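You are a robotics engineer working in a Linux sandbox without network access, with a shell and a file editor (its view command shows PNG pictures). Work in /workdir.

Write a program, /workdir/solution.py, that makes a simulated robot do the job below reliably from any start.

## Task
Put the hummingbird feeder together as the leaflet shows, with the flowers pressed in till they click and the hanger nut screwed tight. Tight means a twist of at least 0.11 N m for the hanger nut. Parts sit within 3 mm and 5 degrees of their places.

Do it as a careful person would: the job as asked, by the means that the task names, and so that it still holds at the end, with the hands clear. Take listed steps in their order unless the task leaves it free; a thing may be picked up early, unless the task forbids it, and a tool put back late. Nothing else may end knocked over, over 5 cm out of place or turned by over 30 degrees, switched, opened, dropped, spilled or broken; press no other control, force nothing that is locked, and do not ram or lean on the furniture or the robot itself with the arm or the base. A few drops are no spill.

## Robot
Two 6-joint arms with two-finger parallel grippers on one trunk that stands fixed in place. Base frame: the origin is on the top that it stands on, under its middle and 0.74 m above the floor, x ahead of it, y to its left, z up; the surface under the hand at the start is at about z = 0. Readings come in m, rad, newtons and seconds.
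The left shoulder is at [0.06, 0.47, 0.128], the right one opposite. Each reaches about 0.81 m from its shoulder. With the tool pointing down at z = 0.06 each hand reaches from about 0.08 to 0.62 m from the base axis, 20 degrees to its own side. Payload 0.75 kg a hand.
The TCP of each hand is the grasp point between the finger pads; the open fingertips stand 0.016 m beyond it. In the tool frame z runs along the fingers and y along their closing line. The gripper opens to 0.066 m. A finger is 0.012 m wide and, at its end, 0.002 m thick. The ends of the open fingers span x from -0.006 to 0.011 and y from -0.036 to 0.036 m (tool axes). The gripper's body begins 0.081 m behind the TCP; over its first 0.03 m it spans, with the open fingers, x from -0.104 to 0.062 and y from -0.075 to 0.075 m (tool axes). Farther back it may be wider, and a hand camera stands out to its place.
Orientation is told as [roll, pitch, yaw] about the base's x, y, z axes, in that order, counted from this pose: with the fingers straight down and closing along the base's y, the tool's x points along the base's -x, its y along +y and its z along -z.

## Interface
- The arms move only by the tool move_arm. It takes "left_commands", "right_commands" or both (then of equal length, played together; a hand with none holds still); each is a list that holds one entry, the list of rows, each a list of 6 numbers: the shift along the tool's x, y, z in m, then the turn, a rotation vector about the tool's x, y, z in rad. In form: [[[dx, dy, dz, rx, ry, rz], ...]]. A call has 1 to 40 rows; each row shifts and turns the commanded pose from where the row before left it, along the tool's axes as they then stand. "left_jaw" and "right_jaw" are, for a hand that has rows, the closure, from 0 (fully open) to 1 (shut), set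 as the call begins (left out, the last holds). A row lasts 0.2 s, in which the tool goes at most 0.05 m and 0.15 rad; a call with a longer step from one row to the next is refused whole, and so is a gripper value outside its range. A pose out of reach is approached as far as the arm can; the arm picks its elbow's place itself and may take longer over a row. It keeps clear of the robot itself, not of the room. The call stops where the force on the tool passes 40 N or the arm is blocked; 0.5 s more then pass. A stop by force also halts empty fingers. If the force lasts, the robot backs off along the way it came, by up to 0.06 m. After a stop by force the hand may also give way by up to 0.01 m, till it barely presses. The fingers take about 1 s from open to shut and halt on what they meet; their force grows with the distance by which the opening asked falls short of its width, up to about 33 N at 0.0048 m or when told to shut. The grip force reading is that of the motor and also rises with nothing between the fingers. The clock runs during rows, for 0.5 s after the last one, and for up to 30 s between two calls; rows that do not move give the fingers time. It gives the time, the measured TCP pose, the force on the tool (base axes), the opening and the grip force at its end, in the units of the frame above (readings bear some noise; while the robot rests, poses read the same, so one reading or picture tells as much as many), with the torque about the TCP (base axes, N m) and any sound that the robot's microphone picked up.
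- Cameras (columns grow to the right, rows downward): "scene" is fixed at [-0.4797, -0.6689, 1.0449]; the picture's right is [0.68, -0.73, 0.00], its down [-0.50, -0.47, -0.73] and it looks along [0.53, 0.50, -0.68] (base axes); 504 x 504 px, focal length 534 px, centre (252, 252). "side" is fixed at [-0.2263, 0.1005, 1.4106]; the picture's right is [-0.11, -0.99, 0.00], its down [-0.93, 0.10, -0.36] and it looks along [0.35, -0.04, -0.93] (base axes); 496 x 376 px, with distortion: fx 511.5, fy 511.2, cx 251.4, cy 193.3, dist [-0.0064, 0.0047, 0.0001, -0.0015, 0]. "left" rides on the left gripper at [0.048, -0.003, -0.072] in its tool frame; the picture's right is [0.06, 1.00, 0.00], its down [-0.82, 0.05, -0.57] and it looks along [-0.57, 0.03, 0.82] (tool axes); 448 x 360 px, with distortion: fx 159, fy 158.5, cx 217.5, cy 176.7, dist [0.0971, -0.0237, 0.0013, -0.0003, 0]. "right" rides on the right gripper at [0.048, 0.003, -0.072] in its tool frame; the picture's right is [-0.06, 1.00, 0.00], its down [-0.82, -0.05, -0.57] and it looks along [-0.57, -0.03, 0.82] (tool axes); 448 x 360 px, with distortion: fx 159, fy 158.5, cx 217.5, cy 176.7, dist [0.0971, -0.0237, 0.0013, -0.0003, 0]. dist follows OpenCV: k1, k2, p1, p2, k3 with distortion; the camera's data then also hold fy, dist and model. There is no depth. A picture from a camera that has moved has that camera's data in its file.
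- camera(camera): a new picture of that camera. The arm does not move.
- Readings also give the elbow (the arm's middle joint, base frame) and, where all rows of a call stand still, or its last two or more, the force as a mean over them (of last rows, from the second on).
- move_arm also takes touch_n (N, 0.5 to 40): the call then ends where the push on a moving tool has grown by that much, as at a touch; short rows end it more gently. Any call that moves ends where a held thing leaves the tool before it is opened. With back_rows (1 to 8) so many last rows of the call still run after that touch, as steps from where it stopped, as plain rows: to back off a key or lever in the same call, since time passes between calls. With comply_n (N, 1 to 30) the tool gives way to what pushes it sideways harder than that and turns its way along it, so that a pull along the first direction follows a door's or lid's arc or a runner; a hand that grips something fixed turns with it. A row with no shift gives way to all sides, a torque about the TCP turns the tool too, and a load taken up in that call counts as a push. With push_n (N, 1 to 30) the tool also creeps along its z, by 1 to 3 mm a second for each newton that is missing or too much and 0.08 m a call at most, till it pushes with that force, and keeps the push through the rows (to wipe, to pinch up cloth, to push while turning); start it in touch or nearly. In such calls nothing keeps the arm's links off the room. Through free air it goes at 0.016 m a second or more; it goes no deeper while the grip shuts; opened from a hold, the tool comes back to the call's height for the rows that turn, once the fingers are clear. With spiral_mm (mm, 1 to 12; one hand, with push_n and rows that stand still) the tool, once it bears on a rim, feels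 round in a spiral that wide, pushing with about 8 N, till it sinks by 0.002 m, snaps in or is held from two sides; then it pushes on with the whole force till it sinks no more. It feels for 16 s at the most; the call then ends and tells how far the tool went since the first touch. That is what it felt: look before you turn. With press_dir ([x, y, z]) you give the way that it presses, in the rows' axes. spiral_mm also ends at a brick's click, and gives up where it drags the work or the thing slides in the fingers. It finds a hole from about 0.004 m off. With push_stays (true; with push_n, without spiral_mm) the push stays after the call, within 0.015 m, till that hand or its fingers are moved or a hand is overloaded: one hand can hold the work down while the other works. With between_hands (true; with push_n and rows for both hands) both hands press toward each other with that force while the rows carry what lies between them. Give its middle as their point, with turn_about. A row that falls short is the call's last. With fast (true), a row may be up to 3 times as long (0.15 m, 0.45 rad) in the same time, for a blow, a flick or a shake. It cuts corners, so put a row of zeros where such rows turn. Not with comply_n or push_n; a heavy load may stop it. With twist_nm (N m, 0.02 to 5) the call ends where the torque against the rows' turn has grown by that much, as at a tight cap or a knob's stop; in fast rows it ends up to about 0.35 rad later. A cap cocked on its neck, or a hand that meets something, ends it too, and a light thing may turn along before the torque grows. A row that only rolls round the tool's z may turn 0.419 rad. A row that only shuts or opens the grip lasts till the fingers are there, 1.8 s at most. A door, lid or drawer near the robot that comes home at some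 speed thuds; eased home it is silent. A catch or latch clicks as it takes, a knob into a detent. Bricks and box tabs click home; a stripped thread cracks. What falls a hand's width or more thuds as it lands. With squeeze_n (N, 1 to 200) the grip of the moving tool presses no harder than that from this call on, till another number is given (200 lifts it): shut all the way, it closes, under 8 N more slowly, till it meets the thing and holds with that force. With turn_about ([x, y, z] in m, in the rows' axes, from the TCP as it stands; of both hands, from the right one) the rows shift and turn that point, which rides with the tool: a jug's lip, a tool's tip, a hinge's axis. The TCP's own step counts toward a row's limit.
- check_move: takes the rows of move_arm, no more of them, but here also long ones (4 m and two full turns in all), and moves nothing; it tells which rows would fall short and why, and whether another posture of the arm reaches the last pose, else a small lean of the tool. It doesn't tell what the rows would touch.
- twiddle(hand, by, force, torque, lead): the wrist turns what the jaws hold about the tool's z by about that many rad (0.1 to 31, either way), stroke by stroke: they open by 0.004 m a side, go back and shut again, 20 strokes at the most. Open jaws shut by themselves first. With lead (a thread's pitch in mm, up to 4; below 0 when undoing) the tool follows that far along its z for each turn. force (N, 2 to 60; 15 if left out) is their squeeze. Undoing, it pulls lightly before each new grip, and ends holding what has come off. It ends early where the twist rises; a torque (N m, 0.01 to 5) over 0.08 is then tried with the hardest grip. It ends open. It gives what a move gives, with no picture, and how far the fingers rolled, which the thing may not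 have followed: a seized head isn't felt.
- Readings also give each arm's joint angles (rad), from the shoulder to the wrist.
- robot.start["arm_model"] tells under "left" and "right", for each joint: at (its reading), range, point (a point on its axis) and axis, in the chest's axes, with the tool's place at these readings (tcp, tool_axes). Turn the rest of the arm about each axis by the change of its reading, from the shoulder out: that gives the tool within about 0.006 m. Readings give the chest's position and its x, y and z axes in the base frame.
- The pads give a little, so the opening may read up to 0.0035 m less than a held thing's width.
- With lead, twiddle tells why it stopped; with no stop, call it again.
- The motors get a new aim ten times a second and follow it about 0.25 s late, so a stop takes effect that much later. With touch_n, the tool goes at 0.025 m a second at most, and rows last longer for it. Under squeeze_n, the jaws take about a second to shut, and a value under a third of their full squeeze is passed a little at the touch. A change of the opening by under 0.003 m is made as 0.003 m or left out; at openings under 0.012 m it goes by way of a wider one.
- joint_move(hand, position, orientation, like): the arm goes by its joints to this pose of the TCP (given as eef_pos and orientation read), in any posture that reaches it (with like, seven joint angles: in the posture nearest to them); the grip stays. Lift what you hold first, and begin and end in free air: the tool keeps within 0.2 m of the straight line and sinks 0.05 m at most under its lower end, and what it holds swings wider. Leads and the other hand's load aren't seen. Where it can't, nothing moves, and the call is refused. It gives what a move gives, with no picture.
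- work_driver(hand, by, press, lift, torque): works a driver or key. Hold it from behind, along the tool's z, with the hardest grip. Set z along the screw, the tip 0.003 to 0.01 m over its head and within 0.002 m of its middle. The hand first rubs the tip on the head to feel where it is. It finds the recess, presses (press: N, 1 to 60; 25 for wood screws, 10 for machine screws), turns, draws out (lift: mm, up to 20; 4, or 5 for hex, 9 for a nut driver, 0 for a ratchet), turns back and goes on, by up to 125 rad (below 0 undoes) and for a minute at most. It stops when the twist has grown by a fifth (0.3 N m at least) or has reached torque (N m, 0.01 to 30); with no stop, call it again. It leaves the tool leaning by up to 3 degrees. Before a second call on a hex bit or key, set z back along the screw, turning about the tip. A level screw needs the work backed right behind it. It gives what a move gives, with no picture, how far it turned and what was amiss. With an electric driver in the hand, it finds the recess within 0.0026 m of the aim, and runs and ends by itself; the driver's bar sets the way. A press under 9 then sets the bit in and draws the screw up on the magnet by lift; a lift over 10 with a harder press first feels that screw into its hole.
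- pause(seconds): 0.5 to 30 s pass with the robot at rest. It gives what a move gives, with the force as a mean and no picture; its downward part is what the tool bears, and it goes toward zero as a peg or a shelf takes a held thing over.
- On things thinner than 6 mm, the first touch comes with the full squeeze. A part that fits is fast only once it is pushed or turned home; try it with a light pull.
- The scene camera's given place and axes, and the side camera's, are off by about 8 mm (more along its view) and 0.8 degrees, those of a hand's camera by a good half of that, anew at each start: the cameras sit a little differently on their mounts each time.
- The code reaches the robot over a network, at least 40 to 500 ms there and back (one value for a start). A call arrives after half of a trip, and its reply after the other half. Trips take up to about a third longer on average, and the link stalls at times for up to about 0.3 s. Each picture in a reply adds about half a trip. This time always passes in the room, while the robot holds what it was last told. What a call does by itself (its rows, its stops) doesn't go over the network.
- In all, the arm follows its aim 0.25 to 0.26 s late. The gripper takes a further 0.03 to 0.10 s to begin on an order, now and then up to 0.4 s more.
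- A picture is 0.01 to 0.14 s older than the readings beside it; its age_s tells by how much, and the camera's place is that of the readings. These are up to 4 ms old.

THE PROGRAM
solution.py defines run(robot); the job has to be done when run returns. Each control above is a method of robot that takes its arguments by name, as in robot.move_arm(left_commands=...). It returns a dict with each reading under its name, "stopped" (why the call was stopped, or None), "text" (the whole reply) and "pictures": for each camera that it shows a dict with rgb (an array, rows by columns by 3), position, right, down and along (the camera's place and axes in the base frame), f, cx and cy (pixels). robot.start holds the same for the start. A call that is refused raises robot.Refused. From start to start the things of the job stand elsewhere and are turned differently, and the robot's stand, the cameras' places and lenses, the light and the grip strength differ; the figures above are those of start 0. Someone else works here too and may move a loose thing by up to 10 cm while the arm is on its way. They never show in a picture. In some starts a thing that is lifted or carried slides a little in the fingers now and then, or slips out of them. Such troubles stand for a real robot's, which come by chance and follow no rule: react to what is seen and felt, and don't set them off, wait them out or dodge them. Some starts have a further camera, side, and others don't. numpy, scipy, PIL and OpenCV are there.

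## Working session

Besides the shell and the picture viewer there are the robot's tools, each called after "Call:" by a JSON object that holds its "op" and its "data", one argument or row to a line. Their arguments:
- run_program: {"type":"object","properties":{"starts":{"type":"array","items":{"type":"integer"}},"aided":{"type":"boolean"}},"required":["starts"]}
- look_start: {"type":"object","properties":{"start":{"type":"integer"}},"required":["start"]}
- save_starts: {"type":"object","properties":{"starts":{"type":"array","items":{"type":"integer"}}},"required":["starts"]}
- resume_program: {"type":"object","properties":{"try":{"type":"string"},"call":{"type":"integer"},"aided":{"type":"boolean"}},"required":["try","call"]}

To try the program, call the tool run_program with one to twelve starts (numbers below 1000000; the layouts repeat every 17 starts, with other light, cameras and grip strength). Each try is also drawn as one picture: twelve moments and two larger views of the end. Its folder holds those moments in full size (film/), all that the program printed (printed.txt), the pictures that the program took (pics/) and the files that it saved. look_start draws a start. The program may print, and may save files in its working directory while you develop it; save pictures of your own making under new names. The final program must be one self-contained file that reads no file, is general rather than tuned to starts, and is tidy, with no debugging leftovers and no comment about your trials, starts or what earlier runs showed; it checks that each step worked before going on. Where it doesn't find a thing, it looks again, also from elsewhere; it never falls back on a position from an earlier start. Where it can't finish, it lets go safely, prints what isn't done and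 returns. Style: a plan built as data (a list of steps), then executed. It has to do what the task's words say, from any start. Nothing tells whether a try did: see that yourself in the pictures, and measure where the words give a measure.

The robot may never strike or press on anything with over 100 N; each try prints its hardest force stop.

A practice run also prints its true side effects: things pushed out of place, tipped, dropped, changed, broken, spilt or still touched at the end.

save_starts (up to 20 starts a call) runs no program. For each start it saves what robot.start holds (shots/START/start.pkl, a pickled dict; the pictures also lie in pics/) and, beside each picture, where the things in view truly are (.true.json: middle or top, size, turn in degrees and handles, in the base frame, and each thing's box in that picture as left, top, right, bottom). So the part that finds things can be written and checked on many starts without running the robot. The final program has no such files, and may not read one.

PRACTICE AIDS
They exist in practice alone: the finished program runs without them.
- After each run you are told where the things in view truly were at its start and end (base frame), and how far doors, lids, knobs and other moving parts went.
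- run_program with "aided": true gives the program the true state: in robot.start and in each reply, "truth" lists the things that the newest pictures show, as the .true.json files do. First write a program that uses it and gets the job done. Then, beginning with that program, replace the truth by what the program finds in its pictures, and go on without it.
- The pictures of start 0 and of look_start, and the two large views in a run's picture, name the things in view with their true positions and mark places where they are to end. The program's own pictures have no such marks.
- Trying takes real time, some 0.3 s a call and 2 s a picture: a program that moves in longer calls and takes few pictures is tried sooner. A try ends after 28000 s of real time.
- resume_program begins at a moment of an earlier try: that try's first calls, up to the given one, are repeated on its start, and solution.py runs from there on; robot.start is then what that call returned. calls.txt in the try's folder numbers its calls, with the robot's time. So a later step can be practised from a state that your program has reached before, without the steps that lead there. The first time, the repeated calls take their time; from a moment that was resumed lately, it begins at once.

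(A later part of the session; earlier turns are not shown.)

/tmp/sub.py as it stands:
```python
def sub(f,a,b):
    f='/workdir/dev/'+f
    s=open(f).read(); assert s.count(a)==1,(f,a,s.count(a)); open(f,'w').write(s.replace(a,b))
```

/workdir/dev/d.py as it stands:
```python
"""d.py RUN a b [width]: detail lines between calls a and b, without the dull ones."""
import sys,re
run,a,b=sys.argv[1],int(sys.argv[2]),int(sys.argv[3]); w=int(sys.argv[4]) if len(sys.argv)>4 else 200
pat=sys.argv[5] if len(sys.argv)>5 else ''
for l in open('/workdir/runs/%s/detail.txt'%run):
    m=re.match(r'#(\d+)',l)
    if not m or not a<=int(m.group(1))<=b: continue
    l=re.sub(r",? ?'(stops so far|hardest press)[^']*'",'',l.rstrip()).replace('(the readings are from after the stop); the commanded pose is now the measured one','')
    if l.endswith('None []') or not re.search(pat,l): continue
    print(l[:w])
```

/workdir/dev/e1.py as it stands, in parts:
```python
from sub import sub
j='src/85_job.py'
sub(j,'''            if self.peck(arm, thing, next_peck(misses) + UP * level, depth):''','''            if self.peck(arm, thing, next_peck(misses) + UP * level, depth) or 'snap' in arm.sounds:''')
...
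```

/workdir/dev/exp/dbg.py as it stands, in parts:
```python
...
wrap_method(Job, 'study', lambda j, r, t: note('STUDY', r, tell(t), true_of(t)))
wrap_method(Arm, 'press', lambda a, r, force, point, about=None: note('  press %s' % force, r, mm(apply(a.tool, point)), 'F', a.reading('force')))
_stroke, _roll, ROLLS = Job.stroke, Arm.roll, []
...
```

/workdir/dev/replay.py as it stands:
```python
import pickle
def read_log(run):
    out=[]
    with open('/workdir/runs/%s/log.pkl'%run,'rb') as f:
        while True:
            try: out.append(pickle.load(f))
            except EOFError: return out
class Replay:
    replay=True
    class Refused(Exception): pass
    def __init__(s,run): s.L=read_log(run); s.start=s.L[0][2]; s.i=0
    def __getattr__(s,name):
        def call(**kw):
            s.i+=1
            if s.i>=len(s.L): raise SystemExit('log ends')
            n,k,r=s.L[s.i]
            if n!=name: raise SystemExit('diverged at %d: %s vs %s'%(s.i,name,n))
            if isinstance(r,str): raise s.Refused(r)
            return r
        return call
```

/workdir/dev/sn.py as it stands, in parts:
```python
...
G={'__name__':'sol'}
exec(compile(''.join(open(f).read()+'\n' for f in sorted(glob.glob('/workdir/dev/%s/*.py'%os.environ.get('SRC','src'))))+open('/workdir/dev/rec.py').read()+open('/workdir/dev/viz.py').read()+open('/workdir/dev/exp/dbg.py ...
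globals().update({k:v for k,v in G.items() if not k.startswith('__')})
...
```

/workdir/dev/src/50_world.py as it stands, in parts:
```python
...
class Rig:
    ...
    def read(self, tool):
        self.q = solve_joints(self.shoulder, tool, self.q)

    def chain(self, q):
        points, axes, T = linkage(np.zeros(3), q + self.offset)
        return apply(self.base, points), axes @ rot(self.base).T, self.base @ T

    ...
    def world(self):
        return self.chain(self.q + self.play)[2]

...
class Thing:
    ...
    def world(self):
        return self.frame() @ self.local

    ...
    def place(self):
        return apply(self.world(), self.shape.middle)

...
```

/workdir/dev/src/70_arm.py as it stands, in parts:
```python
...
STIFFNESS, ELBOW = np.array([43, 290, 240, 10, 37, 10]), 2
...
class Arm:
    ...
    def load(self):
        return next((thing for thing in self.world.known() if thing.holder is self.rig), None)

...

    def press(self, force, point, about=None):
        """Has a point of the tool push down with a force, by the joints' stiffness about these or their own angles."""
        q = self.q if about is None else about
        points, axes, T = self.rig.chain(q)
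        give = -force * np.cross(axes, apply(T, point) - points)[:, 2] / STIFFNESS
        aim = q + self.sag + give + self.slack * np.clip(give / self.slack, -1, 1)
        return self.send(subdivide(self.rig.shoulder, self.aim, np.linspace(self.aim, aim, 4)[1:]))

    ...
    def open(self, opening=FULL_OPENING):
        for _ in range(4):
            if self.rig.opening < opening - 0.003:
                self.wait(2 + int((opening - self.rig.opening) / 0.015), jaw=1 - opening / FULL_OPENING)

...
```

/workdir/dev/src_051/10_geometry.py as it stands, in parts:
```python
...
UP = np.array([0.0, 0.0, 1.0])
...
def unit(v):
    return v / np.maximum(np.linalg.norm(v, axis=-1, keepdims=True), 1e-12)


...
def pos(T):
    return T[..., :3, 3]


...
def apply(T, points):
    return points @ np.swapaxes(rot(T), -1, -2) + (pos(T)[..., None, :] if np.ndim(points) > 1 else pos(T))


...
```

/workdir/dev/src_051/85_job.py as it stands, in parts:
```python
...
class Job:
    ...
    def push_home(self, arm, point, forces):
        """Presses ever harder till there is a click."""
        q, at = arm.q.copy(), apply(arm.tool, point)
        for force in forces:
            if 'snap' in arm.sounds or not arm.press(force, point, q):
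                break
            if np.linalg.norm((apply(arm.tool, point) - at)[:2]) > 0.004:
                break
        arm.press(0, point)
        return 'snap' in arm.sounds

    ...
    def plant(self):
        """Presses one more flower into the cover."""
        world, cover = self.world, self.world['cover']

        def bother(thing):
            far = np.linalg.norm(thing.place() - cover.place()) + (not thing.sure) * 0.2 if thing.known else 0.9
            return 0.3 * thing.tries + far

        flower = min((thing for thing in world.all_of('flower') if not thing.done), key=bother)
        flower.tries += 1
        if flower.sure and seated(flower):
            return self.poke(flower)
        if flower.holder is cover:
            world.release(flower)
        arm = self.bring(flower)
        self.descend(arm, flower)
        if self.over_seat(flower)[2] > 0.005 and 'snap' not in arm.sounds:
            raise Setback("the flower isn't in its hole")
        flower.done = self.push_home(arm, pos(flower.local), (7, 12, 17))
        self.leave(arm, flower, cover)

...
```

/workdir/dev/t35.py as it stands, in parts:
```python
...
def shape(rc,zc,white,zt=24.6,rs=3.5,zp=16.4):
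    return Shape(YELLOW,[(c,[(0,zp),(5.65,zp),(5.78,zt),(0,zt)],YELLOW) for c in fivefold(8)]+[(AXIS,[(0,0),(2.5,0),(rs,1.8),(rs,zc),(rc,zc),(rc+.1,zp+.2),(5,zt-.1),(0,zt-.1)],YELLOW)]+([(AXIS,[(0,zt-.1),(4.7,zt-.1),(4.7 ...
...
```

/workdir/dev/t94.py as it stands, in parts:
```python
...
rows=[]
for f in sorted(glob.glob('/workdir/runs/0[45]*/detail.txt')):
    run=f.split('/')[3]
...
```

```bash
cd /workdir/dev; python3 - <<'EOF'
from sub import sub
sub('src/70_arm.py', '''    def press(self, force, point, about=None):
        """Has a point of the tool push down with a force, by the joints' stiffness about these or their own angles."""
        q = self.q if about is None else about
        points, axes, T = self.rig.chain(q)
        give = -force * np.cross(axes, apply(T, point) - points)[:, 2] / STIFFNESS
''', '''    def press(self, force, point, about=None, way=-UP):
        """Has a point of the tool push with a force, by the joints' stiffness about these or their own angles."""
        q = self.q if about is None else about
        points, axes, T = self.rig.chain(q)
        give = force * np.cross(axes, apply(T, point) - points) @ way / STIFFNESS
''')
sub('src/85_job.py', '''        """Presses ever harder till there is a click."""
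        q, at = arm.q.copy(), apply(arm.tool, point)
        for force in forces:
            if 'snap' in arm.sounds or not arm.press(force, point, q):
''', '''        """Presses a flower ever harder till it clicks; a slant towards the rod keeps the feeder from tipping."""
        q, at = arm.q.copy(), apply(arm.tool, point)
        inward = unit((self.world['cover'].place() - at) * [1, 1, 0])
        for force in forces:
            if 'snap' in arm.sounds or not arm.press(force, point, q, 2.4 / force * inward - UP):
''')
sub('src/85_job.py', 'pos(flower.local), (7, 12, 17))', 'pos(flower.local), (7, 10))')
sub('exp/dbg.py', "lambda a, r, force, point, about=None:", "lambda a, r, force, point, about=None, way=None:")
EOF
sed -i "s#/workdir/runs/0\[45\]\*/detail.txt#/workdir/runs/0[4-9]*/detail.txt#" t94.py
python3 - <<'EOF'
import pickle,numpy as np
rows=pickle.load(open('/tmp/press.pkl','rb'))
A=np.array([r[2:] for r in rows],float)
for F in (7,12,17):
    a=A[A[:,0]==F]; print(F, 'Fout',a[:,8].mean().round(2),a[:,8].std().round(2),'Fside',a[:,9].mean().round(2),a[:,9].std().round(2))
EOF
```

```text
7 Fout 2.89 1.76 Fside 0.26 3.09
12 Fout 3.44 2.5 Fside 1.32 1.72
17 Fout 4.29 0.7 Fside 4.05 4.31
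```

```bash
cd /workdir/dev; python3 - <<'EOF'
from sub import sub
sub('src/70_arm.py', '''    def press(self, force, point, about=None, way=-UP):
        """Has a point of the tool push with a force, by the joints' stiffness about these or their own angles."""
        q = self.q if about is None else about
        points, axes, T = self.rig.chain(q)
        give = force * np.cross(axes, apply(T, point) - points) @ way / STIFFNESS
''', '''    def press(self, force, point, about=None, aside=0.0):
        """Has a point of the tool push down with a force, and aside with another, by the joints' stiffness about these
        or their own angles."""
        q = self.q if about is None else about
        points, axes, T = self.rig.chain(q)
        give = np.cross(axes, apply(T, point) - points) @ (aside - force * UP) / STIFFNESS
''')
sub('src/85_job.py', '''        inward = unit((self.world['cover'].place() - at) * [1, 1, 0])
''', '''        inward = 2.4 * unit((self.world['cover'].place() - at) * [1, 1, 0])
''')
sub('src/85_job.py', 'q, 2.4 / force * inward - UP):', 'q, inward):')
sub('exp/dbg.py', "about=None, way=None:", "about=None, aside=None:")
EOF
grep -n "def place" -A4 src/50_world.py; python3 build.py full; cd ..; python3 -c "import ast;ast.parse(open('solution.py').read())"
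```

```text
112:    def place(self):
113-        return apply(self.world(), self.shape.middle)
114-
115-    def overlaps(self, other):
116-        return np.linalg.norm(self.place() - other.place()) < 0.7 * (self.shape.radius + other.shape.radius)
2682 lines
```

```bash
cd /workdir/dev; python3 d.py 053_start187 55 75 260; echo; python3 d.py 053_start190 330 350 260; grep -n "^ *6[5-8]\b" ../runs/053_start187/calls.txt | cut -c1-400;  grep -n "^ *34[0-3]\b" ../runs/053_start190/calls.txt | cut -c1-400
```

```text
#56 SURVEY basin [1.7 1.8 0.3] tilt 0/0 n25; cover [ 1.4  2.1 -0.5] tilt 0/0 n13; shade [ 2.9  1.8 -1. ] tilt 0/0 n13; stopper [-0.1  1.7 -0.4] tilt 0/0 n8; moat [2.4 0.8 0. ] tilt 0/0 n10; tube [-0.1  0.9 -0.4] tilt 0/0 n13; flower [ 3.6  1.5 -0.7] tilt 1/0 n
#56 STEP find the parts True t 115.4 real 110 cpu 16
#59 look left w65.9 co0.96 MISS nu?
#59 APPROACH cover@table p[385.4 261.1   0. ] tilt 0.0 az -20 spin -35.4 sup 0.96/0.86 TRUE [384, 259, 14] foot 0.0 tilt 0 left pitch 42 final True q [-0.17  0.12  2.23 -0.93  0.86 -1.11]
#66 look left w56.9 co0.90 MISS nu? cover@left p[-12.8  -0.1  27. ] tilt 0.7 az -1 spin 15.1 sup 0.90/0.74 TRUE [384, 259, 55] foot 0.04 tilt 1
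#67   t=138.5 move_arm stopped in row 5 (left hand): the held thing left the tool; the commanded pose is now the measured one ['stopped in row 5 (left hand): the held thing left the tool; the commanded pose is now the measured one']
#67 SETBACK the left arm was stopped on its way ['<lambda>', 'stack', 'bring', 'carry', 'sight', 'travel']
#73 look left w65.5 ba0.64 co1.00 tu0.94 MISS nu?

#330 look right w37.2 ba0.80 co0.82 fl0.89 fl0.94 fl0.94 fl0.91 fl1.00 MISS st
#330 LEFT flower@cover p[-38.7 -28.3   0.9] tilt 0.2 az 129 spin 23.7 sup 0.94/1.00 TRUE [352, -50, 33] foot 0.02 tilt 0
#330 STEP press in flower 5 of 5 True t 512.3 real 107 cpu 7
#335 look left w66.0 st0.75 tu0.95 MISS
#335 APPROACH tube@table p[351.3 299.5   0.2] tilt 0.0 az 126 spin -14.4 sup 0.95/1.00 TRUE [344, 299, 43] foot 0.0 tilt 0 left pitch 42 final True q [ 0.   -0.08  2.3  -0.86  1.07 -1.1 ]
#341 look left w48.5 st0.94 tu0.99 MISS  tube@left p[-37.9   0.2  56.9] tilt 0.2 az 143 spin -4.6 sup 0.99/0.90 TRUE [346, 299, 90] foot 0.047 tilt 0
#342   t=538.5 move_arm stopped in row 7 (left hand): the held thing left the tool; the commanded pose is now the measured one ['stopped in row 7 (left hand): the held thing left the tool; the commanded pose is now the measured one']
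#342 SETBACK the left arm was stopped on its way ['<lambda>', 'stack', 'bring', 'carry', 'sight', 'travel']
#348 look left w61.9 st0.87 tu0.97 MISS
65:65 136.5 s move_arm
66:66 136.5 s camera
67:67 138.5 s move_arm
68:68 141.0 s move_arm
340:340 535.0 s move_arm
341:341 535.1 s camera
342:342 538.5 s move_arm
343:343 541.1 s move_arm
```

```bash
cd /workdir/dev; python3 - <<'EOF'
from sn import *
for run,ns in (('053_start187',(66,67,68)),('053_start190',(341,342,343))):
    L=[x for x in read_log(run) if not isinstance(x[2],str)]
    for n in ns:
        name,kw,r=L[n]
        print(run,n,name,{k:(np.shape(v) if 'commands' in k else v) for k,v in kw.items()}); print(r['text'][:900]); print()
EOF
```

```text
053_start187 66 camera {'camera': 'left'}
taken

053_start187 67 move_arm {'left_commands': (1, 10, 6)}
time: 138.5
left_eef_pos: [0.3211, 0.2435, 0.117]
left_orientation: [-0.021, 0.695, 1.324]
left_force: [-0.2, 0.1, -2.5]
left_ft_torque: [-0.04, -0.07, 0.06]
left_grip_width: 0.0043
left_grip_force: 0.1
left_joint angles: [0.339, -0.026, 0.0, 2.157, 0.808, 1.077, 1.244]
left_elbow: [0.1093, 0.4529, 0.429]
right_eef_pos: [0.256, -0.5213, 0.3335]
right_orientation: [0.004, -0.489, -0.262]
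right_force: [1.0, 0.4, 0.4]
right_ft_torque: [-0.04, 0.01, 0.0]
right_grip_width: 0.0659
right_grip_force: 0.1
right_joint angles: [-0.257, -0.763, 0.0, 1.908, 0.002, 1.508, 0.002]
right_elbow: [-0.0991, -0.4279, 0.386]
left joints allow a turn about the tool's z of: [4.189, -1.745]
chest position: [0.0001, -0.0, 0.1279]
chest axes: [[1.0, 0.0, 0.0], [0.0, 1.0, 0.0], [0.0, 0.0, 1.0]]
stopped in row 5 (left hand): the held thing left the tool; the commanded pose is now the measured one

053_start187 68 move_arm {'left_commands': (1, 6, 6), 'left_jaw': 0.0}
time: 141.0
left_eef_pos: [0.3212, 0.2436, 0.1169]
left_orientation: [-0.023, 0.695, 1.321]
left_force: [1.1, 0.2, 1.0]
left_mean force: [0.13, -0.08, -0.08]
left_ft_torque: [0.04, 0.0, -0.06]
left_grip_width: 0.0655
left_grip_force: 0.1
left_joint angles: [0.339, -0.026, 0.0, 2.157, 0.808, 1.077, 1.243]
left_elbow: [0.1093, 0.4529, 0.429]
right_eef_pos: [0.2559, -0.5217, 0.3334]
right_orientation: [0.003, -0.489, -0.265]
right_force: [0.5, -1.1, 0.6]
right_mean force: [0.07, -0.62, 0.11]
right_ft_torque: [-0.01, -0.02, 0.02]
right_grip_width: 0.0659
right_grip_force: 0.1
right_joint angles: [-0.258, -0.763, 0.0, 1.908, 0.0, 1.508, 0.007]
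right_elbow: [-0.0991, -0.4279, 0.386]
left joints allow a turn about the tool's z of: [4.189, -1.745]
chest position: [0.0001, -0.0, 0.1279]
chest axes: [[1.0, 0.0, 0.0], [0.0, 1.0, 0.0], [0.0, 0.0, 1.0]]

053_start190 341 camera {'camera': 'left'}
taken

053_start190 342 move_arm {'left_commands': (1, 25, 6)}
time: 538.5
left_eef_pos: [0.385, 0.2362, 0.1447]
left_orientation: [0.0, 0.653, 1.548]
left_force: [0.3, -0.6, -0.4]
left_ft_torque: [0.02, 0.03, 0.03]
left_grip_width: 0.0
left_grip_force: 16.1
left_joint angles: [0.33, 0.042, 0.0, 1.948, 0.728, 1.056, 1.538]
left_elbow: [0.1282, 0.4469, 0.425]
right_eef_pos: [0.2549, -0.522, 0.3374]
right_orientation: [0.0, -0.506, -0.25]
right_force: [-0.6, -2.2, 0.3]
right_ft_torque: [0.01, -0.03, 0.09]
right_grip_width: 0.0372
right_grip_force: 0.0
right_joint angles: [-0.269, -0.773, 0.0, 1.904, 0.009, 1.504, -0.019]
right_elbow: [-0.1011, -0.426, 0.3841]
left joints allow a turn about the tool's z of: [4.538, -1.396]
chest position: [-0.0, -0.0, 0.1281]
chest axes: [[1.0, 0.0, 0.0], [0.0, 1.0, 0.0], [0.0, 0.0, 1.0]]
stopped in row 7 (left hand): the held thing left the tool; the commanded pose is now the measured one

053_start190 343 move_arm {'left_commands': (1, 6, 6), 'left_jaw': 0.06060606060606066}
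time: 541.1
left_eef_pos: [0.3849, 0.2362, 0.1446]
left_orientation: [0.0, 0.653, 1.548]
left_force: [1.0, -1.6, -0.1]
left_mean force: [-0.03, -0.23, 0.35]
left_ft_torque: [0.03, 0.02, 0.02]
left_grip_width: 0.0619
left_grip_force: 0.0
left_joint angles: [0.33, 0.042, 0.0, 1.948, 0.728, 1.058, 1.538]
left_elbow: [0.1282, 0.4469, 0.425]
right_eef_pos: [0.2549, -0.522, 0.3374]
right_orientation: [0.0, -0.506, -0.25]
right_force: [0.3, -0.8, 0.1]
right_mean force: [-0.3, -0.61, -0.3]
right_ft_torque: [-0.02, -0.06, -0.01]
right_grip_width: 0.0372
right_grip_force: 0.0
right_joint angles: [-0.269, -0.773, 0.0, 1.904, 0.009, 1.504, -0.019]
right_elbow: [-0.1011, -0.426, 0.3841]
left joints allow a turn about the tool's z of: [4.538, -1.396]
chest position: [-0.0, -0.0, 0.1281]
chest axes: [[1.0, 0.0, 0.0], [0.0, 1.0, 0.0], [0.0, 0.0, 1.0]]
```

Call:
{"op": "run_program", "data": {
  "starts": [182,195,196,197,198,199,200,201,202,203,204,205],
  "aided": true
}}

```text
start 182: the program ran to its end; ended at 1349 s after 959 calls; force stops 0; side effects: none; picture: runs/054_start182/film.png
truly, at the start (base frame, m): feeder basin middle [0.4, 0.06, 0.097], turned -104.0 degrees; feeder cover middle [0.197, 0.31, 0.014], turned -155.0 degrees; nectar tube middle [0.224, 0.071, 0.043], turned 76.0 degrees; tube stopper middle [0.363, 0.341, 0.009], turned 127.0 degrees; rain shade middle [0.415, -0.203, 0.021], turned -41.0 degrees; ant moat middle [0.313, -0.451, 0.011], turned -22.0 degrees; feeding flower middle [0.244, 0.164, 0.013], turned -105.0 degrees; feeding flower middle [0.207, -0.016, 0.013], turned 67.0 degrees; feeding flower middle [0.241, -0.43, 0.013], turned -53.0 degrees; feeding flower middle [0.467, -0.358, 0.013], turned 51.0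 degrees; feeding flower middle [0.325, -0.383, 0.013], turned -2.0 degrees; hanger nut middle [0.179, -0.204, 0.014], turned 167.0 degrees; flower rack middle [0.26, -0.185, 0.011], turned -90.0 degrees; leaflet middle [0.637, 0.261, 0.133], turned -89.0 degrees
truly, at the end (base frame, m): feeder basin middle [0.391, 0.14, 0.097], turned 177.0 degrees; feeder cover middle [0.393, 0.141, 0.032], turned 177.0 degrees; nectar tube middle [0.392, 0.14, 0.073], turned 20.0 degrees; tube stopper middle [0.392, 0.14, 0.117], turned 73.0 degrees; rain shade middle [0.392, 0.14, 0.139], turned -54.0 degrees; ant moat middle [0.392, 0.14, 0.171], turned 123.0 degrees; feeding flower middle [0.438, 0.123, 0.033], turned -165.0 degrees; feeding flower middle [0.423, 0.178, 0.033], turned 38.0 degrees; feeding flower middle [0.391, 0.093, 0.033], turned -105.0 degrees; feeding flower middle [0.347, 0.128, 0.033], turned -7.0 degrees; feeding flower middle [0.367, 0.181, 0.033], turned 88.0 degrees; hanger nut middle [0.392, 0.14, 0.2], turned 123.0 degrees
#245 Setback: the flower doesn't go in
The feeder is put together.

start 195: the program ran to its end; ended at 1435 s after 834 calls; force stops 1, the hardest at 44 N; side effects: none; picture: runs/054_start195/film.png
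truly, at the start (base frame, m): feeder basin middle [0.355, 0.059, 0.097], turned -90.0 degrees; feeder cover middle [0.251, 0.307, 0.014], turned -93.0 degrees; nectar tube middle [0.106, 0.314, 0.043], turned 65.0 degrees; tube stopper middle [0.448, 0.207, 0.009], turned -124.0 degrees; rain shade middle [0.512, -0.173, 0.021], turned -118.0 degrees; ant moat middle [0.472, -0.359, 0.011], turned 119.0 degrees; feeding flower middle [0.194, 0.053, 0.013], turned -4.0 degrees; feeding flower middle [0.481, 0.11, 0.013], turned 12.0 degrees; feeding flower middle [0.327, -0.165, 0.013], turned 76.0 degrees; feeding flower middle [0.219, -0.289, 0.013], turned 108.0 degrees; feeding flower middle [0.175, -0.175, 0.013], turned -100.0 degrees; hanger nut middle [0.302, -0.351, 0.014], turned -141.0 degrees; flower rack middle [0.207, -0.122, 0.011], turned -70.0 degrees; leaflet middle [0.64, 0.293, 0.133], turned -89.0 degrees
truly, at the end (base frame, m): feeder basin middle [0.286, 0.019, 0.101], turned 18.0 degrees; feeder cover middle [0.084, -0.134, 0.014], turned 106.0 degrees; nectar tube middle [0.106, 0.314, 0.043], turned 65.0 degrees; tube stopper middle [0.448, 0.207, 0.009], turned -124.0 degrees; rain shade middle [0.512, -0.173, 0.021], turned -118.0 degrees; ant moat middle [0.472, -0.359, 0.011], turned 119.0 degrees; feeding flower middle [0.039, -0.118, 0.013], turned -145.0 degrees; feeding flower middle [0.193, -0.125, 0.009], turned -65.0 degrees; feeding flower middle [0.086, -0.087, 0.013], turned -65.0 degrees; feeding flower middle [0.316, -0.139, 0.013], turned 143.0 degrees; feeding flower middle [0.313, 0.089, 0.018], turned -27.0 degrees; hanger nut middle [0.302, -0.351, 0.014], turned -141.0 degrees
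#266 Setback: the flower wasn't gripped
#435 Setback: the flower wasn't gripped
#598 Setback: the basin wasn't gripped
#615 Setback: the flower wasn't gripped
#659 Setback: the flower doesn't come over its place
#690 Setback: the flower can't be put in its place as it is held
#764 Setback: the flower wasn't gripped
#819 Setback: the flower doesn't come over its place
Not done: press in flower 5 of 5; put the tube into the collar; put the stopper into the tube; put the rain shade on; put the ant moat on; screw the hanger nut tight

start 196: the program ran to its end; ended at 1249 s after 885 calls; force stops 0; side effects: none; picture: runs/054_start196/film.png
truly, at the start (base frame, m): feeder basin middle [0.376, 0.133, 0.097], turned -90.0 degrees; feeder cover middle [0.228, 0.368, 0.014], turned 97.0 degrees; nectar tube middle [0.314, 0.544, 0.043], turned 180.0 degrees; tube stopper middle [0.363, 0.353, 0.009], turned -120.0 degrees; rain shade middle [0.53, -0.181, 0.021], turned -76.0 degrees; ant moat middle [0.507, -0.013, 0.011], turned -151.0 degrees; feeding flower middle [0.161, 0.04, 0.013], turned -85.0 degrees; feeding flower middle [0.261, -0.27, 0.013], turned -178.0 degrees; feeding flower middle [0.434, -0.028, 0.013], turned 174.0 degrees; feeding flower middle [0.153, -0.241, 0.013], turned 106.0 degrees; feeding flower middle [0.224, 0.093, 0.013], turned 57.0 degrees; hanger nut middle [0.429, -0.347, 0.014], turned -44.0 degrees; flower rack middle [0.227, -0.123, 0.011], turned -102.0 degrees; leaflet middle [0.657, 0.338, 0.133], turned -89.0 degrees
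truly, at the end (base frame, m): feeder basin middle [0.369, 0.133, 0.097], turned -21.0 degrees; feeder cover middle [0.368, 0.132, 0.032], turned -168.0 degrees; nectar tube middle [0.368, 0.133, 0.073], turned -28.0 degrees; tube stopper middle [0.368, 0.133, 0.117], turned -79.0 degrees; rain shade middle [0.368, 0.134, 0.139], turned -72.0 degrees; ant moat middle [0.368, 0.134, 0.171], turned -163.0 degrees; feeding flower middle [0.387, 0.176, 0.033], turned 33.0 degrees; feeding flower middle [0.415, 0.127, 0.033], turned -114.0 degrees; feeding flower middle [0.378, 0.085, 0.033], turned -53.0 degrees; feeding flower middle [0.326, 0.108, 0.033], turned -55.0 degrees; feeding flower middle [0.332, 0.164, 0.033], turned 162.0 degrees; hanger nut middle [0.368, 0.133, 0.2], turned -55.0 degrees
The feeder is put together.

start 197: the program ran to its end; ended at 1381 s after 950 calls; force stops 0; side effects: none; picture: runs/054_start197/film.png
truly, at the start (base frame, m): feeder basin middle [0.351, 0.037, 0.097], turned -99.0 degrees; feeder cover middle [0.224, 0.286, 0.014], turned -3.0 degrees; nectar tube middle [0.475, 0.333, 0.043], turned 176.0 degrees; tube stopper middle [0.325, 0.453, 0.009], turned 12.0 degrees; rain shade middle [0.392, -0.18, 0.021], turned 95.0 degrees; ant moat middle [0.168, -0.345, 0.011], turned 53.0 degrees; feeding flower middle [0.177, 0.173, 0.013], turned 7.0 degrees; feeding flower middle [0.201, -0.414, 0.013], turned 99.0 degrees; feeding flower middle [0.209, -0.074, 0.013], turned -24.0 degrees; feeding flower middle [0.27, -0.421, 0.013], turned 92.0 degrees; feeding flower middle [0.511, -0.109, 0.013], turned -74.0 degrees; hanger nut middle [0.096, -0.282, 0.014], turned 108.0 degrees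; flower rack middle [0.26, -0.185, 0.011], turned -90.0 degrees; leaflet middle [0.63, 0.159, 0.133], turned -92.0 degrees
truly, at the end (base frame, m): feeder basin middle [0.358, 0.084, 0.097], turned 68.0 degrees; feeder cover middle [0.359, 0.083, 0.032], turned -75.0 degrees; nectar tube middle [0.359, 0.082, 0.073], turned 124.0 degrees; tube stopper middle [0.359, 0.083, 0.117], turned 100.0 degrees; rain shade middle [0.359, 0.083, 0.139], turned 72.0 degrees; ant moat middle [0.358, 0.083, 0.171], turned -48.0 degrees; feeding flower middle [0.329, 0.046, 0.033], turned -33.0 degrees; feeding flower middle [0.314, 0.1, 0.033], turned -92.0 degrees; feeding flower middle [0.405, 0.095, 0.033], turned 159.0 degrees; feeding flower middle [0.385, 0.043, 0.033], turned 87.0 degrees; feeding flower middle [0.361, 0.131, 0.033], turned -165.0 degrees; hanger nut middle [0.358, 0.084, 0.2], turned -77.0 degrees
The feeder is put together.

start 198: the program ran to its end; ended at 1463 s after 908 calls; force stops 0; side effects: none; picture: runs/054_start198/film.png
truly, at the start (base frame, m): feeder basin middle [0.38, 0.022, 0.097], turned -97.0 degrees; feeder cover middle [0.17, 0.227, 0.014], turned -75.0 degrees; nectar tube middle [0.37, 0.271, 0.043], turned 50.0 degrees; tube stopper middle [0.328, 0.411, 0.009], turned 78.0 degrees; rain shade middle [0.562, -0.252, 0.021], turned 12.0 degrees; ant moat middle [0.364, -0.324, 0.011], turned -164.0 degrees; feeding flower middle [0.225, 0.063, 0.013], turned -82.0 degrees; feeding flower middle [0.349, -0.201, 0.013], turned -49.0 degrees; feeding flower middle [0.187, -0.171, 0.013], turned 50.0 degrees; feeding flower middle [0.307, -0.451, 0.013], turned -21.0 degrees; feeding flower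 middle [0.17, -0.269, 0.009], turned -9.0 degrees; hanger nut middle [0.067, -0.282, 0.014], turned -93.0 degrees; flower rack middle [0.253, -0.206, 0.011], turned -89.0 degrees; leaflet middle [0.624, 0.231, 0.133], turned -86.0 degrees
truly, at the end (base frame, m): feeder basin middle [0.33, 0.1, 0.097], turned 77.0 degrees; feeder cover middle [0.33, 0.098, 0.032], turned 149.0 degrees; nectar tube middle [0.33, 0.098, 0.073], turned 16.0 degrees; tube stopper middle [0.329, 0.099, 0.117], turned -156.0 degrees; rain shade middle [0.329, 0.099, 0.139], turned 30.0 degrees; ant moat middle [0.33, 0.1, 0.171], turned 25.0 degrees; feeding flower middle [0.305, 0.057, 0.033], turned 94.0 degrees; feeding flower middle [0.326, 0.146, 0.033], turned 133.0 degrees; feeding flower middle [0.374, 0.117, 0.033], turned 70.0 degrees; feeding flower middle [0.283, 0.109, 0.033], turned 106.0 degrees; feeding flower middle [0.361, 0.062, 0.033], turned -47.0 degrees; hanger nut middle [0.329, 0.099, 0.2], turned 115.0 degrees
The feeder is put together.

start 199: the program ran to its end; ended at 1502 s after 1000 calls; force stops 0; side effects: none; picture: runs/054_start199/film.png
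truly, at the start (base frame, m): feeder basin middle [0.4, 0.06, 0.097], turned -104.0 degrees; feeder cover middle [0.197, 0.31, 0.014], turned -155.0 degrees; nectar tube middle [0.224, 0.071, 0.043], turned 76.0 degrees; tube stopper middle [0.363, 0.341, 0.009], turned 127.0 degrees; rain shade middle [0.415, -0.204, 0.021], turned -41.0 degrees; ant moat middle [0.313, -0.451, 0.011], turned -22.0 degrees; feeding flower middle [0.244, 0.164, 0.013], turned -105.0 degrees; feeding flower middle [0.207, -0.016, 0.013], turned 67.0 degrees; feeding flower middle [0.241, -0.43, 0.013], turned -53.0 degrees; feeding flower middle [0.467, -0.358, 0.013], turned 51.0 degrees; feeding flower middle [0.325, -0.383, 0.013], turned -2.0 degrees; hanger nut middle [0.179, -0.204, 0.014], turned 167.0 degrees; flower rack middle [0.26, -0.185, 0.011], turned -90.0 degrees; leaflet middle [0.637, 0.261, 0.133], turned -89.0 degrees
truly, at the end (base frame, m): feeder basin middle [0.385, 0.131, 0.097], turned -146.0 degrees; feeder cover middle [0.385, 0.132, 0.032], turned -147.0 degrees; nectar tube middle [0.384, 0.131, 0.073], turned 16.0 degrees; tube stopper middle [0.385, 0.131, 0.117], turned 81.0 degrees; rain shade middle [0.385, 0.131, 0.139], turned -49.0 degrees; ant moat middle [0.385, 0.131, 0.171], turned 162.0 degrees; feeding flower middle [0.431, 0.144, 0.033], turned -118.0 degrees; feeding flower middle [0.34, 0.149, 0.033], turned -128.0 degrees; feeding flower middle [0.411, 0.092, 0.033], turned -92.0 degrees; feeding flower middle [0.355, 0.094, 0.033], turned 92.0 degrees; feeding flower middle [0.387, 0.18, 0.033], turned 172.0 degrees; hanger nut middle [0.386, 0.132, 0.2], turned 120.0 degrees
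#252 Setback: the flower isn't in its hole
The feeder is put together.

start 200: the program ran to its end; ended at 1319 s after 907 calls; force stops 0; side effects: none; picture: runs/054_start200/film.png
truly, at the start (base frame, m): feeder basin middle [0.336, -0.05, 0.097], turned -88.0 degrees; feeder cover middle [0.241, 0.206, 0.014], turned -178.0 degrees; nectar tube middle [0.371, 0.099, 0.043], turned -129.0 degrees; tube stopper middle [0.328, 0.406, 0.009], turned -105.0 degrees; rain shade middle [0.375, -0.288, 0.021], turned -172.0 degrees; ant moat middle [0.2, -0.508, 0.011], turned 71.0 degrees; feeding flower middle [0.204, -0.391, 0.013], turned -120.0 degrees; feeding flower middle [0.175, 0.014, 0.013], turned -40.0 degrees; feeding flower middle [0.383, -0.463, 0.013], turned -60.0 degrees; feeding flower middle [0.118, -0.357, 0.013], turned 74.0 degrees; feeding flower middle [0.269, -0.45, 0.013], turned -23.0 degrees; hanger nut middle [0.196, -0.088, 0.014], turned 96.0 degrees; leaflet middle [0.56, 0.065, 0.133], turned -89.0 degrees; flower rack middle [0.21, -0.235, 0.011], turned -90.0 degrees
truly, at the end (base frame, m): feeder basin middle [0.346, -0.103, 0.097], turned -164.0 degrees; feeder cover middle [0.347, -0.102, 0.032], turned -163.0 degrees; nectar tube middle [0.347, -0.102, 0.073], turned -169.0 degrees; tube stopper middle [0.346, -0.102, 0.117], turned -147.0 degrees; rain shade middle [0.347, -0.102, 0.139], turned 176.0 degrees; ant moat middle [0.347, -0.102, 0.171], turned -16.0 degrees; feeding flower middle [0.308, -0.129, 0.033], turned 108.0 degrees; feeding flower middle [0.395, -0.103, 0.033], turned -37.0 degrees; feeding flower middle [0.361, -0.148, 0.033], turned 168.0 degrees; feeding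 flower middle [0.363, -0.057, 0.033], turned 70.0 degrees; feeding flower middle [0.309, -0.073, 0.033], turned 71.0 degrees; hanger nut middle [0.347, -0.103, 0.2], turned 35.0 degrees; flower rack middle [0.21, -0.235, 0.011], turned -90.0 degrees
The feeder is put together.

start 201: the program ran to its end; ended at 1364 s after 802 calls; force stops 0; side effects: none; picture: runs/054_start201/film.png
truly, at the start (base frame, m): feeder basin middle [0.355, 0.059, 0.097], turned -90.0 degrees; feeder cover middle [0.249, 0.387, 0.014], turned -109.0 degrees; nectar tube middle [0.174, 0.105, 0.043], turned -93.0 degrees; tube stopper middle [0.174, 0.219, 0.009], turned -107.0 degrees; rain shade middle [0.414, -0.165, 0.021], turned -85.0 degrees; ant moat middle [0.443, -0.336, 0.011], turned 32.0 degrees; feeding flower middle [0.164, 0.038, 0.013], turned -19.0 degrees; feeding flower middle [0.483, -0.017, 0.013], turned -157.0 degrees; feeding flower middle [0.27, -0.357, 0.013], turned -131.0 degrees; feeding flower middle [0.367, -0.279, 0.013], turned 13.0 degrees; feeding flower middle [0.181, -0.026, 0.013], turned -131.0 degrees; hanger nut middle [0.049, -0.192, 0.014], turned -43.0 degrees; flower rack middle [0.26, -0.135, 0.011], turned -90.0 degrees; leaflet middle [0.601, 0.264, 0.133], turned -102.0 degrees
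truly, at the end (base frame, m): feeder basin middle [0.36, 0.132, 0.097], turned -177.0 degrees; feeder cover middle [0.362, 0.132, 0.032], turned -176.0 degrees; nectar tube middle [0.362, 0.132, 0.073], turned -77.0 degrees; tube stopper middle [0.361, 0.132, 0.117], turned -91.0 degrees; rain shade middle [0.361, 0.131, 0.139], turned -159.0 degrees; ant moat middle [0.361, 0.132, 0.171], turned 145.0 degrees; feeding flower middle [0.331, 0.169, 0.033], turned 154.0 degrees; feeding flower middle [0.408, 0.12, 0.033], turned 21.0 degrees; feeding flower middle [0.365, 0.084, 0.033], turned -146.0 degrees; feeding flower middle [0.317, 0.114, 0.033], turned -51.0 degrees; feeding flower middle [0.387, 0.172, 0.033], turned -86.0 degrees; hanger nut middle [0.361, 0.132, 0.2], turned 106.0 degrees
The feeder is put together.

start 202: the program ran to its end; ended at 1237 s after 853 calls; force stops 0; side effects: none; picture: runs/054_start202/film.png
truly, at the start (base frame, m): feeder basin middle [0.34, 0.128, 0.097], turned -98.0 degrees; feeder cover middle [0.372, 0.388, 0.014], turned -44.0 degrees; nectar tube middle [0.224, 0.394, 0.043], turned 136.0 degrees; tube stopper middle [0.116, 0.258, 0.009], turned 10.0 degrees; rain shade middle [0.582, -0.097, 0.021], turned 82.0 degrees; ant moat middle [0.43, -0.242, 0.011], turned 21.0 degrees; feeding flower middle [0.185, 0.149, 0.013], turned -66.0 degrees; feeding flower middle [0.167, -0.121, 0.013], turned -60.0 degrees; feeding flower middle [0.508, 0.023, 0.013], turned 10.0 degrees; feeding flower middle [0.314, -0.203, 0.013], turned -151.0 degrees; feeding flower middle [0.338, -0.143, 0.013], turned -158.0 degrees; hanger nut middle [0.101, -0.157, 0.014], turned 104.0 degrees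; flower rack middle [0.26, -0.085, 0.011], turned -90.0 degrees; leaflet middle [0.613, 0.328, 0.133], turned -89.0 degrees
truly, at the end (base frame, m): feeder basin middle [0.404, 0.157, 0.097], turned -39.0 degrees; feeder cover middle [0.405, 0.157, 0.032], turned 107.0 degrees; nectar tube middle [0.404, 0.157, 0.073], turned 155.0 degrees; tube stopper middle [0.404, 0.157, 0.117], turned 85.0 degrees; rain shade middle [0.404, 0.157, 0.139], turned -177.0 degrees; ant moat middle [0.404, 0.158, 0.171], turned -16.0 degrees; feeding flower middle [0.377, 0.197, 0.033], turned 159.0 degrees; feeding flower middle [0.359, 0.144, 0.033], turned 77.0 degrees; feeding flower middle [0.404, 0.109, 0.033], turned 114.0 degrees; feeding flower middle [0.434, 0.196, 0.033], turned 123.0 degrees; feeding flower middle [0.45, 0.142, 0.033], turned -151.0 degrees; hanger nut middle [0.404, 0.158, 0.2], turned 112.0 degrees
The feeder is put together.

start 203: the program ran to its end; ended at 1333 s after 923 calls; force stops 0; side effects: none; picture: runs/054_start203/film.png
truly, at the start (base frame, m): feeder basin middle [0.41, 0.121, 0.097], turned -94.0 degrees; feeder cover middle [0.241, 0.33, 0.014], turned 26.0 degrees; nectar tube middle [0.417, 0.279, 0.043], turned -121.0 degrees; tube stopper middle [0.442, 0.459, 0.009], turned -69.0 degrees; rain shade middle [0.5, -0.111, 0.021], turned 97.0 degrees; ant moat middle [0.14, -0.344, 0.011], turned -89.0 degrees; feeding flower middle [0.165, 0.159, 0.013], turned 173.0 degrees; feeding flower middle [0.265, 0.148, 0.013], turned -67.0 degrees; feeding flower middle [0.459, -0.265, 0.013], turned -125.0 degrees; feeding flower middle [0.277, -0.33, 0.013], turned 52.0 degrees; feeding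 flower middle [0.189, -0.061, 0.013], turned -173.0 degrees; hanger nut middle [0.39, -0.301, 0.014], turned -33.0 degrees; flower rack middle [0.26, -0.085, 0.011], turned -90.0 degrees; leaflet middle [0.629, 0.301, 0.133], turned -91.0 degrees
truly, at the end (base frame, m): feeder basin middle [0.414, 0.152, 0.097], turned -169.0 degrees; feeder cover middle [0.416, 0.152, 0.032], turned 116.0 degrees; nectar tube middle [0.416, 0.153, 0.073], turned -154.0 degrees; tube stopper middle [0.415, 0.152, 0.117], turned 57.0 degrees; rain shade middle [0.415, 0.152, 0.139], turned 88.0 degrees; ant moat middle [0.415, 0.152, 0.171], turned -165.0 degrees; feeding flower middle [0.463, 0.143, 0.033], turned -117.0 degrees; feeding flower middle [0.382, 0.186, 0.033], turned -166.0 degrees; feeding flower middle [0.373, 0.13, 0.033], turned -178.0 degrees; feeding flower middle [0.423, 0.104, 0.033], turned 28.0 degrees; feeding flower middle [0.438, 0.194, 0.033], turned -178.0 degrees; hanger nut middle [0.415, 0.152, 0.2], turned 120.0 degrees
The feeder is put together.

start 204: the program ran to its end; ended at 1183 s after 874 calls; force stops 0; side effects: none; picture: runs/054_start204/film.png
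truly, at the start (base frame, m): feeder basin middle [0.361, 0.019, 0.097], turned -89.0 degrees; feeder cover middle [0.384, 0.259, 0.014], turned -126.0 degrees; nectar tube middle [0.229, 0.282, 0.043], turned -33.0 degrees; tube stopper middle [0.214, 0.419, 0.009], turned 100.0 degrees; rain shade middle [0.513, -0.276, 0.021], turned 132.0 degrees; ant moat middle [0.167, -0.239, 0.011], turned 109.0 degrees; feeding flower middle [0.18, -0.147, 0.013], turned 135.0 degrees; feeding flower middle [0.17, -0.326, 0.013], turned -78.0 degrees; feeding flower middle [0.365, -0.368, 0.013], turned -115.0 degrees; feeding flower middle [0.504, -0.061, 0.013], turned -59.0 degrees; feeding flower middle [0.322, -0.294, 0.013], turned -163.0 degrees; hanger nut middle [0.278, -0.418, 0.014], turned -64.0 degrees; flower rack middle [0.26, -0.185, 0.011], turned -90.0 degrees; leaflet middle [0.628, 0.24, 0.133], turned -93.0 degrees
truly, at the end (base frame, m): feeder basin middle [0.322, 0.075, 0.097], turned 52.0 degrees; feeder cover middle [0.322, 0.074, 0.032], turned -23.0 degrees; nectar tube middle [0.322, 0.074, 0.073], turned -17.0 degrees; tube stopper middle [0.322, 0.074, 0.117], turned -70.0 degrees; rain shade middle [0.321, 0.074, 0.139], turned 143.0 degrees; ant moat middle [0.321, 0.074, 0.171], turned 8.0 degrees; feeding flower middle [0.37, 0.07, 0.033], turned 126.0 degrees; feeding flower middle [0.285, 0.105, 0.033], turned 79.0 degrees; feeding flower middle [0.281, 0.049, 0.033], turned -136.0 degrees; feeding flower middle [0.34, 0.118, 0.033], turned 105.0 degrees; feeding flower middle [0.333, 0.027, 0.033], turned 175.0 degrees; hanger nut middle [0.322, 0.075, 0.2], turned -73.0 degrees
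The feeder is put together.

start 205: the program ran to its end; ended at 1170 s after 804 calls; force stops 0; side effects: none; picture: runs/054_start205/film.png
truly, at the start (base frame, m): feeder basin middle [0.355, -0.141, 0.097], turned -90.0 degrees; feeder cover middle [0.373, 0.092, 0.014], turned -126.0 degrees; nectar tube middle [0.183, 0.059, 0.043], turned -111.0 degrees; tube stopper middle [0.205, 0.238, 0.009], turned -110.0 degrees; rain shade middle [0.524, -0.349, 0.021], turned -91.0 degrees; ant moat middle [0.361, -0.496, 0.011], turned 85.0 degrees; feeding flower middle [0.172, -0.094, 0.013], turned 96.0 degrees; feeding flower middle [0.42, -0.521, 0.013], turned 0.0 degrees; feeding flower middle [0.465, -0.476, 0.013], turned 167.0 degrees; feeding flower middle [0.478, -0.231, 0.013], turned 109.0 degrees; feeding flower middle [0.345, -0.298, 0.013], turned -17.0 degrees; hanger nut middle [0.076, -0.239, 0.014], turned -168.0 degrees; flower rack middle [0.248, -0.341, 0.011], turned -89.0 degrees; leaflet middle [0.657, 0.032, 0.133], turned -91.0 degrees
truly, at the end (base frame, m): feeder basin middle [0.354, -0.146, 0.097], turned -93.0 degrees; feeder cover middle [0.354, -0.145, 0.032], turned -166.0 degrees; nectar tube middle [0.353, -0.146, 0.073], turned -156.0 degrees; tube stopper middle [0.354, -0.145, 0.117], turned -33.0 degrees; rain shade middle [0.354, -0.145, 0.139], turned -78.0 degrees; ant moat middle [0.354, -0.145, 0.171], turned 91.0 degrees; feeding flower middle [0.365, -0.192, 0.033], turned 68.0 degrees; feeding flower middle [0.401, -0.149, 0.033], turned -111.0 degrees; feeding flower middle [0.313, -0.171, 0.033], turned 116.0 degrees; feeding flower middle [0.317, -0.115, 0.033], turned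 79.0 degrees; feeding flower middle [0.372, -0.101, 0.033], turned 19.0 degrees; hanger nut middle [0.354, -0.145, 0.2], turned 26.0 degrees; flower rack middle [0.248, -0.341, 0.011], turned -89.0 degrees
The feeder is put together.
```

```bash
cd /workdir/dev; grep -n "SETBACK\|STEP\|stopped\|MOVED" ../runs/054_start195/detail.txt | cut -c1-260; python3 t94.py 54
```

```text
2:#56 STEP find the parts True t 119.0 real 112 cpu 17
13:#101 STEP put the cover on the basin True t 180.8 real 74 cpu 4
24:#134 STEP press in flower 1 of 5 True t 219.8 real 47 cpu 5
45:#212 STEP press in flower 2 of 5 True t 309.2 real 123 cpu 7
57:#249 STEP press in flower 3 of 5 True t 361.8 real 61 cpu 4
61:#266 SETBACK the flower wasn't gripped ['plant', 'bring', 'grip']
67:#286 MOVED FEEDER [0. 0. 0.] 72 basin@table p[343.9  63.5  -0. ] tilt 0.0 az 11 spin 18.5 sup 0.66/0.70 TRUE [350, 62, 97] foot 0.0 tilt 0
79:#320 STEP press in flower 4 of 5 True t 478.4 real 129 cpu 11
86:#348   t=535.7 move_arm stopped in row 8 (right hand): the force on the tool passed its limit at 44 N (the readings are from after the stop); the commanded pose is now the measured one ['stopped in row 8 (right hand): the force on the tool passed its limit 
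111:#435 SETBACK the flower wasn't gripped ['plant', 'bring', 'grip']
136:#525 MOVED FEEDER [ 22.5 -39.    0. ] 0 basin@table p[364.9  20.9  -0. ] tilt 0.0 az -75 spin 18.8 sup 0.63/0.83 TRUE [371, 22, 97] foot 0.0 tilt 0
142:#541 MOVED FEEDER [-12.5 -21.7   0. ] 0 basin@table p[348.1  -0.7   0. ] tilt 0.0 az 114 spin 18.9 sup None TRUE [356, 3, 101] foot -0.004 tilt 4
148:#560 MOVED FEEDER [-12.5 -21.7   0. ] 0 basin@table p[345.4 -20.1   0. ] tilt 0.0 az 30 spin 19.7 sup None TRUE [352, -16, 107] foot -0.013 tilt 11
160:#598 SETBACK the basin wasn't gripped ['plant', 'bring', 'g', 'move_feeder', 'grip']
165:#615 SETBACK the flower wasn't gripped ['plant', 'bring', 'grip']
178:#659 SETBACK the flower doesn't come over its place ['plant', 'bring', 'carry']
187:#690 SETBACK the flower can't be put in its place as it is held ['plant', 'bring', 'carry', 'best_frame']
208:#764 SETBACK the flower wasn't gripped ['plant', 'bring', 'grip']
225:#819 SETBACK the flower doesn't come over its place ['plant', 'bring', 'carry']
230:#833 STEP press in flower 5 of 5 False t 1429.4 real 1029 cpu 150
53 presses 12 runs
7.0 48 snap 43.0 basin tilt>0 0 cover tilt>1 0 Fout q [-5.3 -4.9 -3.   1.1  3.1] Fz [ 7.4  8.5 11.6 14.5 14.6] d_out [-2.8 -2.4 -0.1  0.9  1. ]
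10.0 5 snap 1.0 basin tilt>0 1 cover tilt>1 0 Fout q [-2.9 -2.8  0.4  0.8  0.8] Fz [12.6 13.  15.5 20.4 21.2] d_out [-0.9 -0.9  0.   0.   0. ]
('054_start195', 496, 10, False, 1, 1, 5, 6) [ 0.   0.   0.8  4.3 21.2 -0.4  0.6  0.1]
('054_start197', 365, 7, False, 0, 0, 8, 8) [-2.3  1.6 -4.3  2.2 10.1 -1.9  1.3 -0.1]
('054_start199', 190, 7, True, 0, 0, 2, 1) [-2.8  1.1 -4.8 -4.  11.7 -2.9 -0.  -1.1]
```

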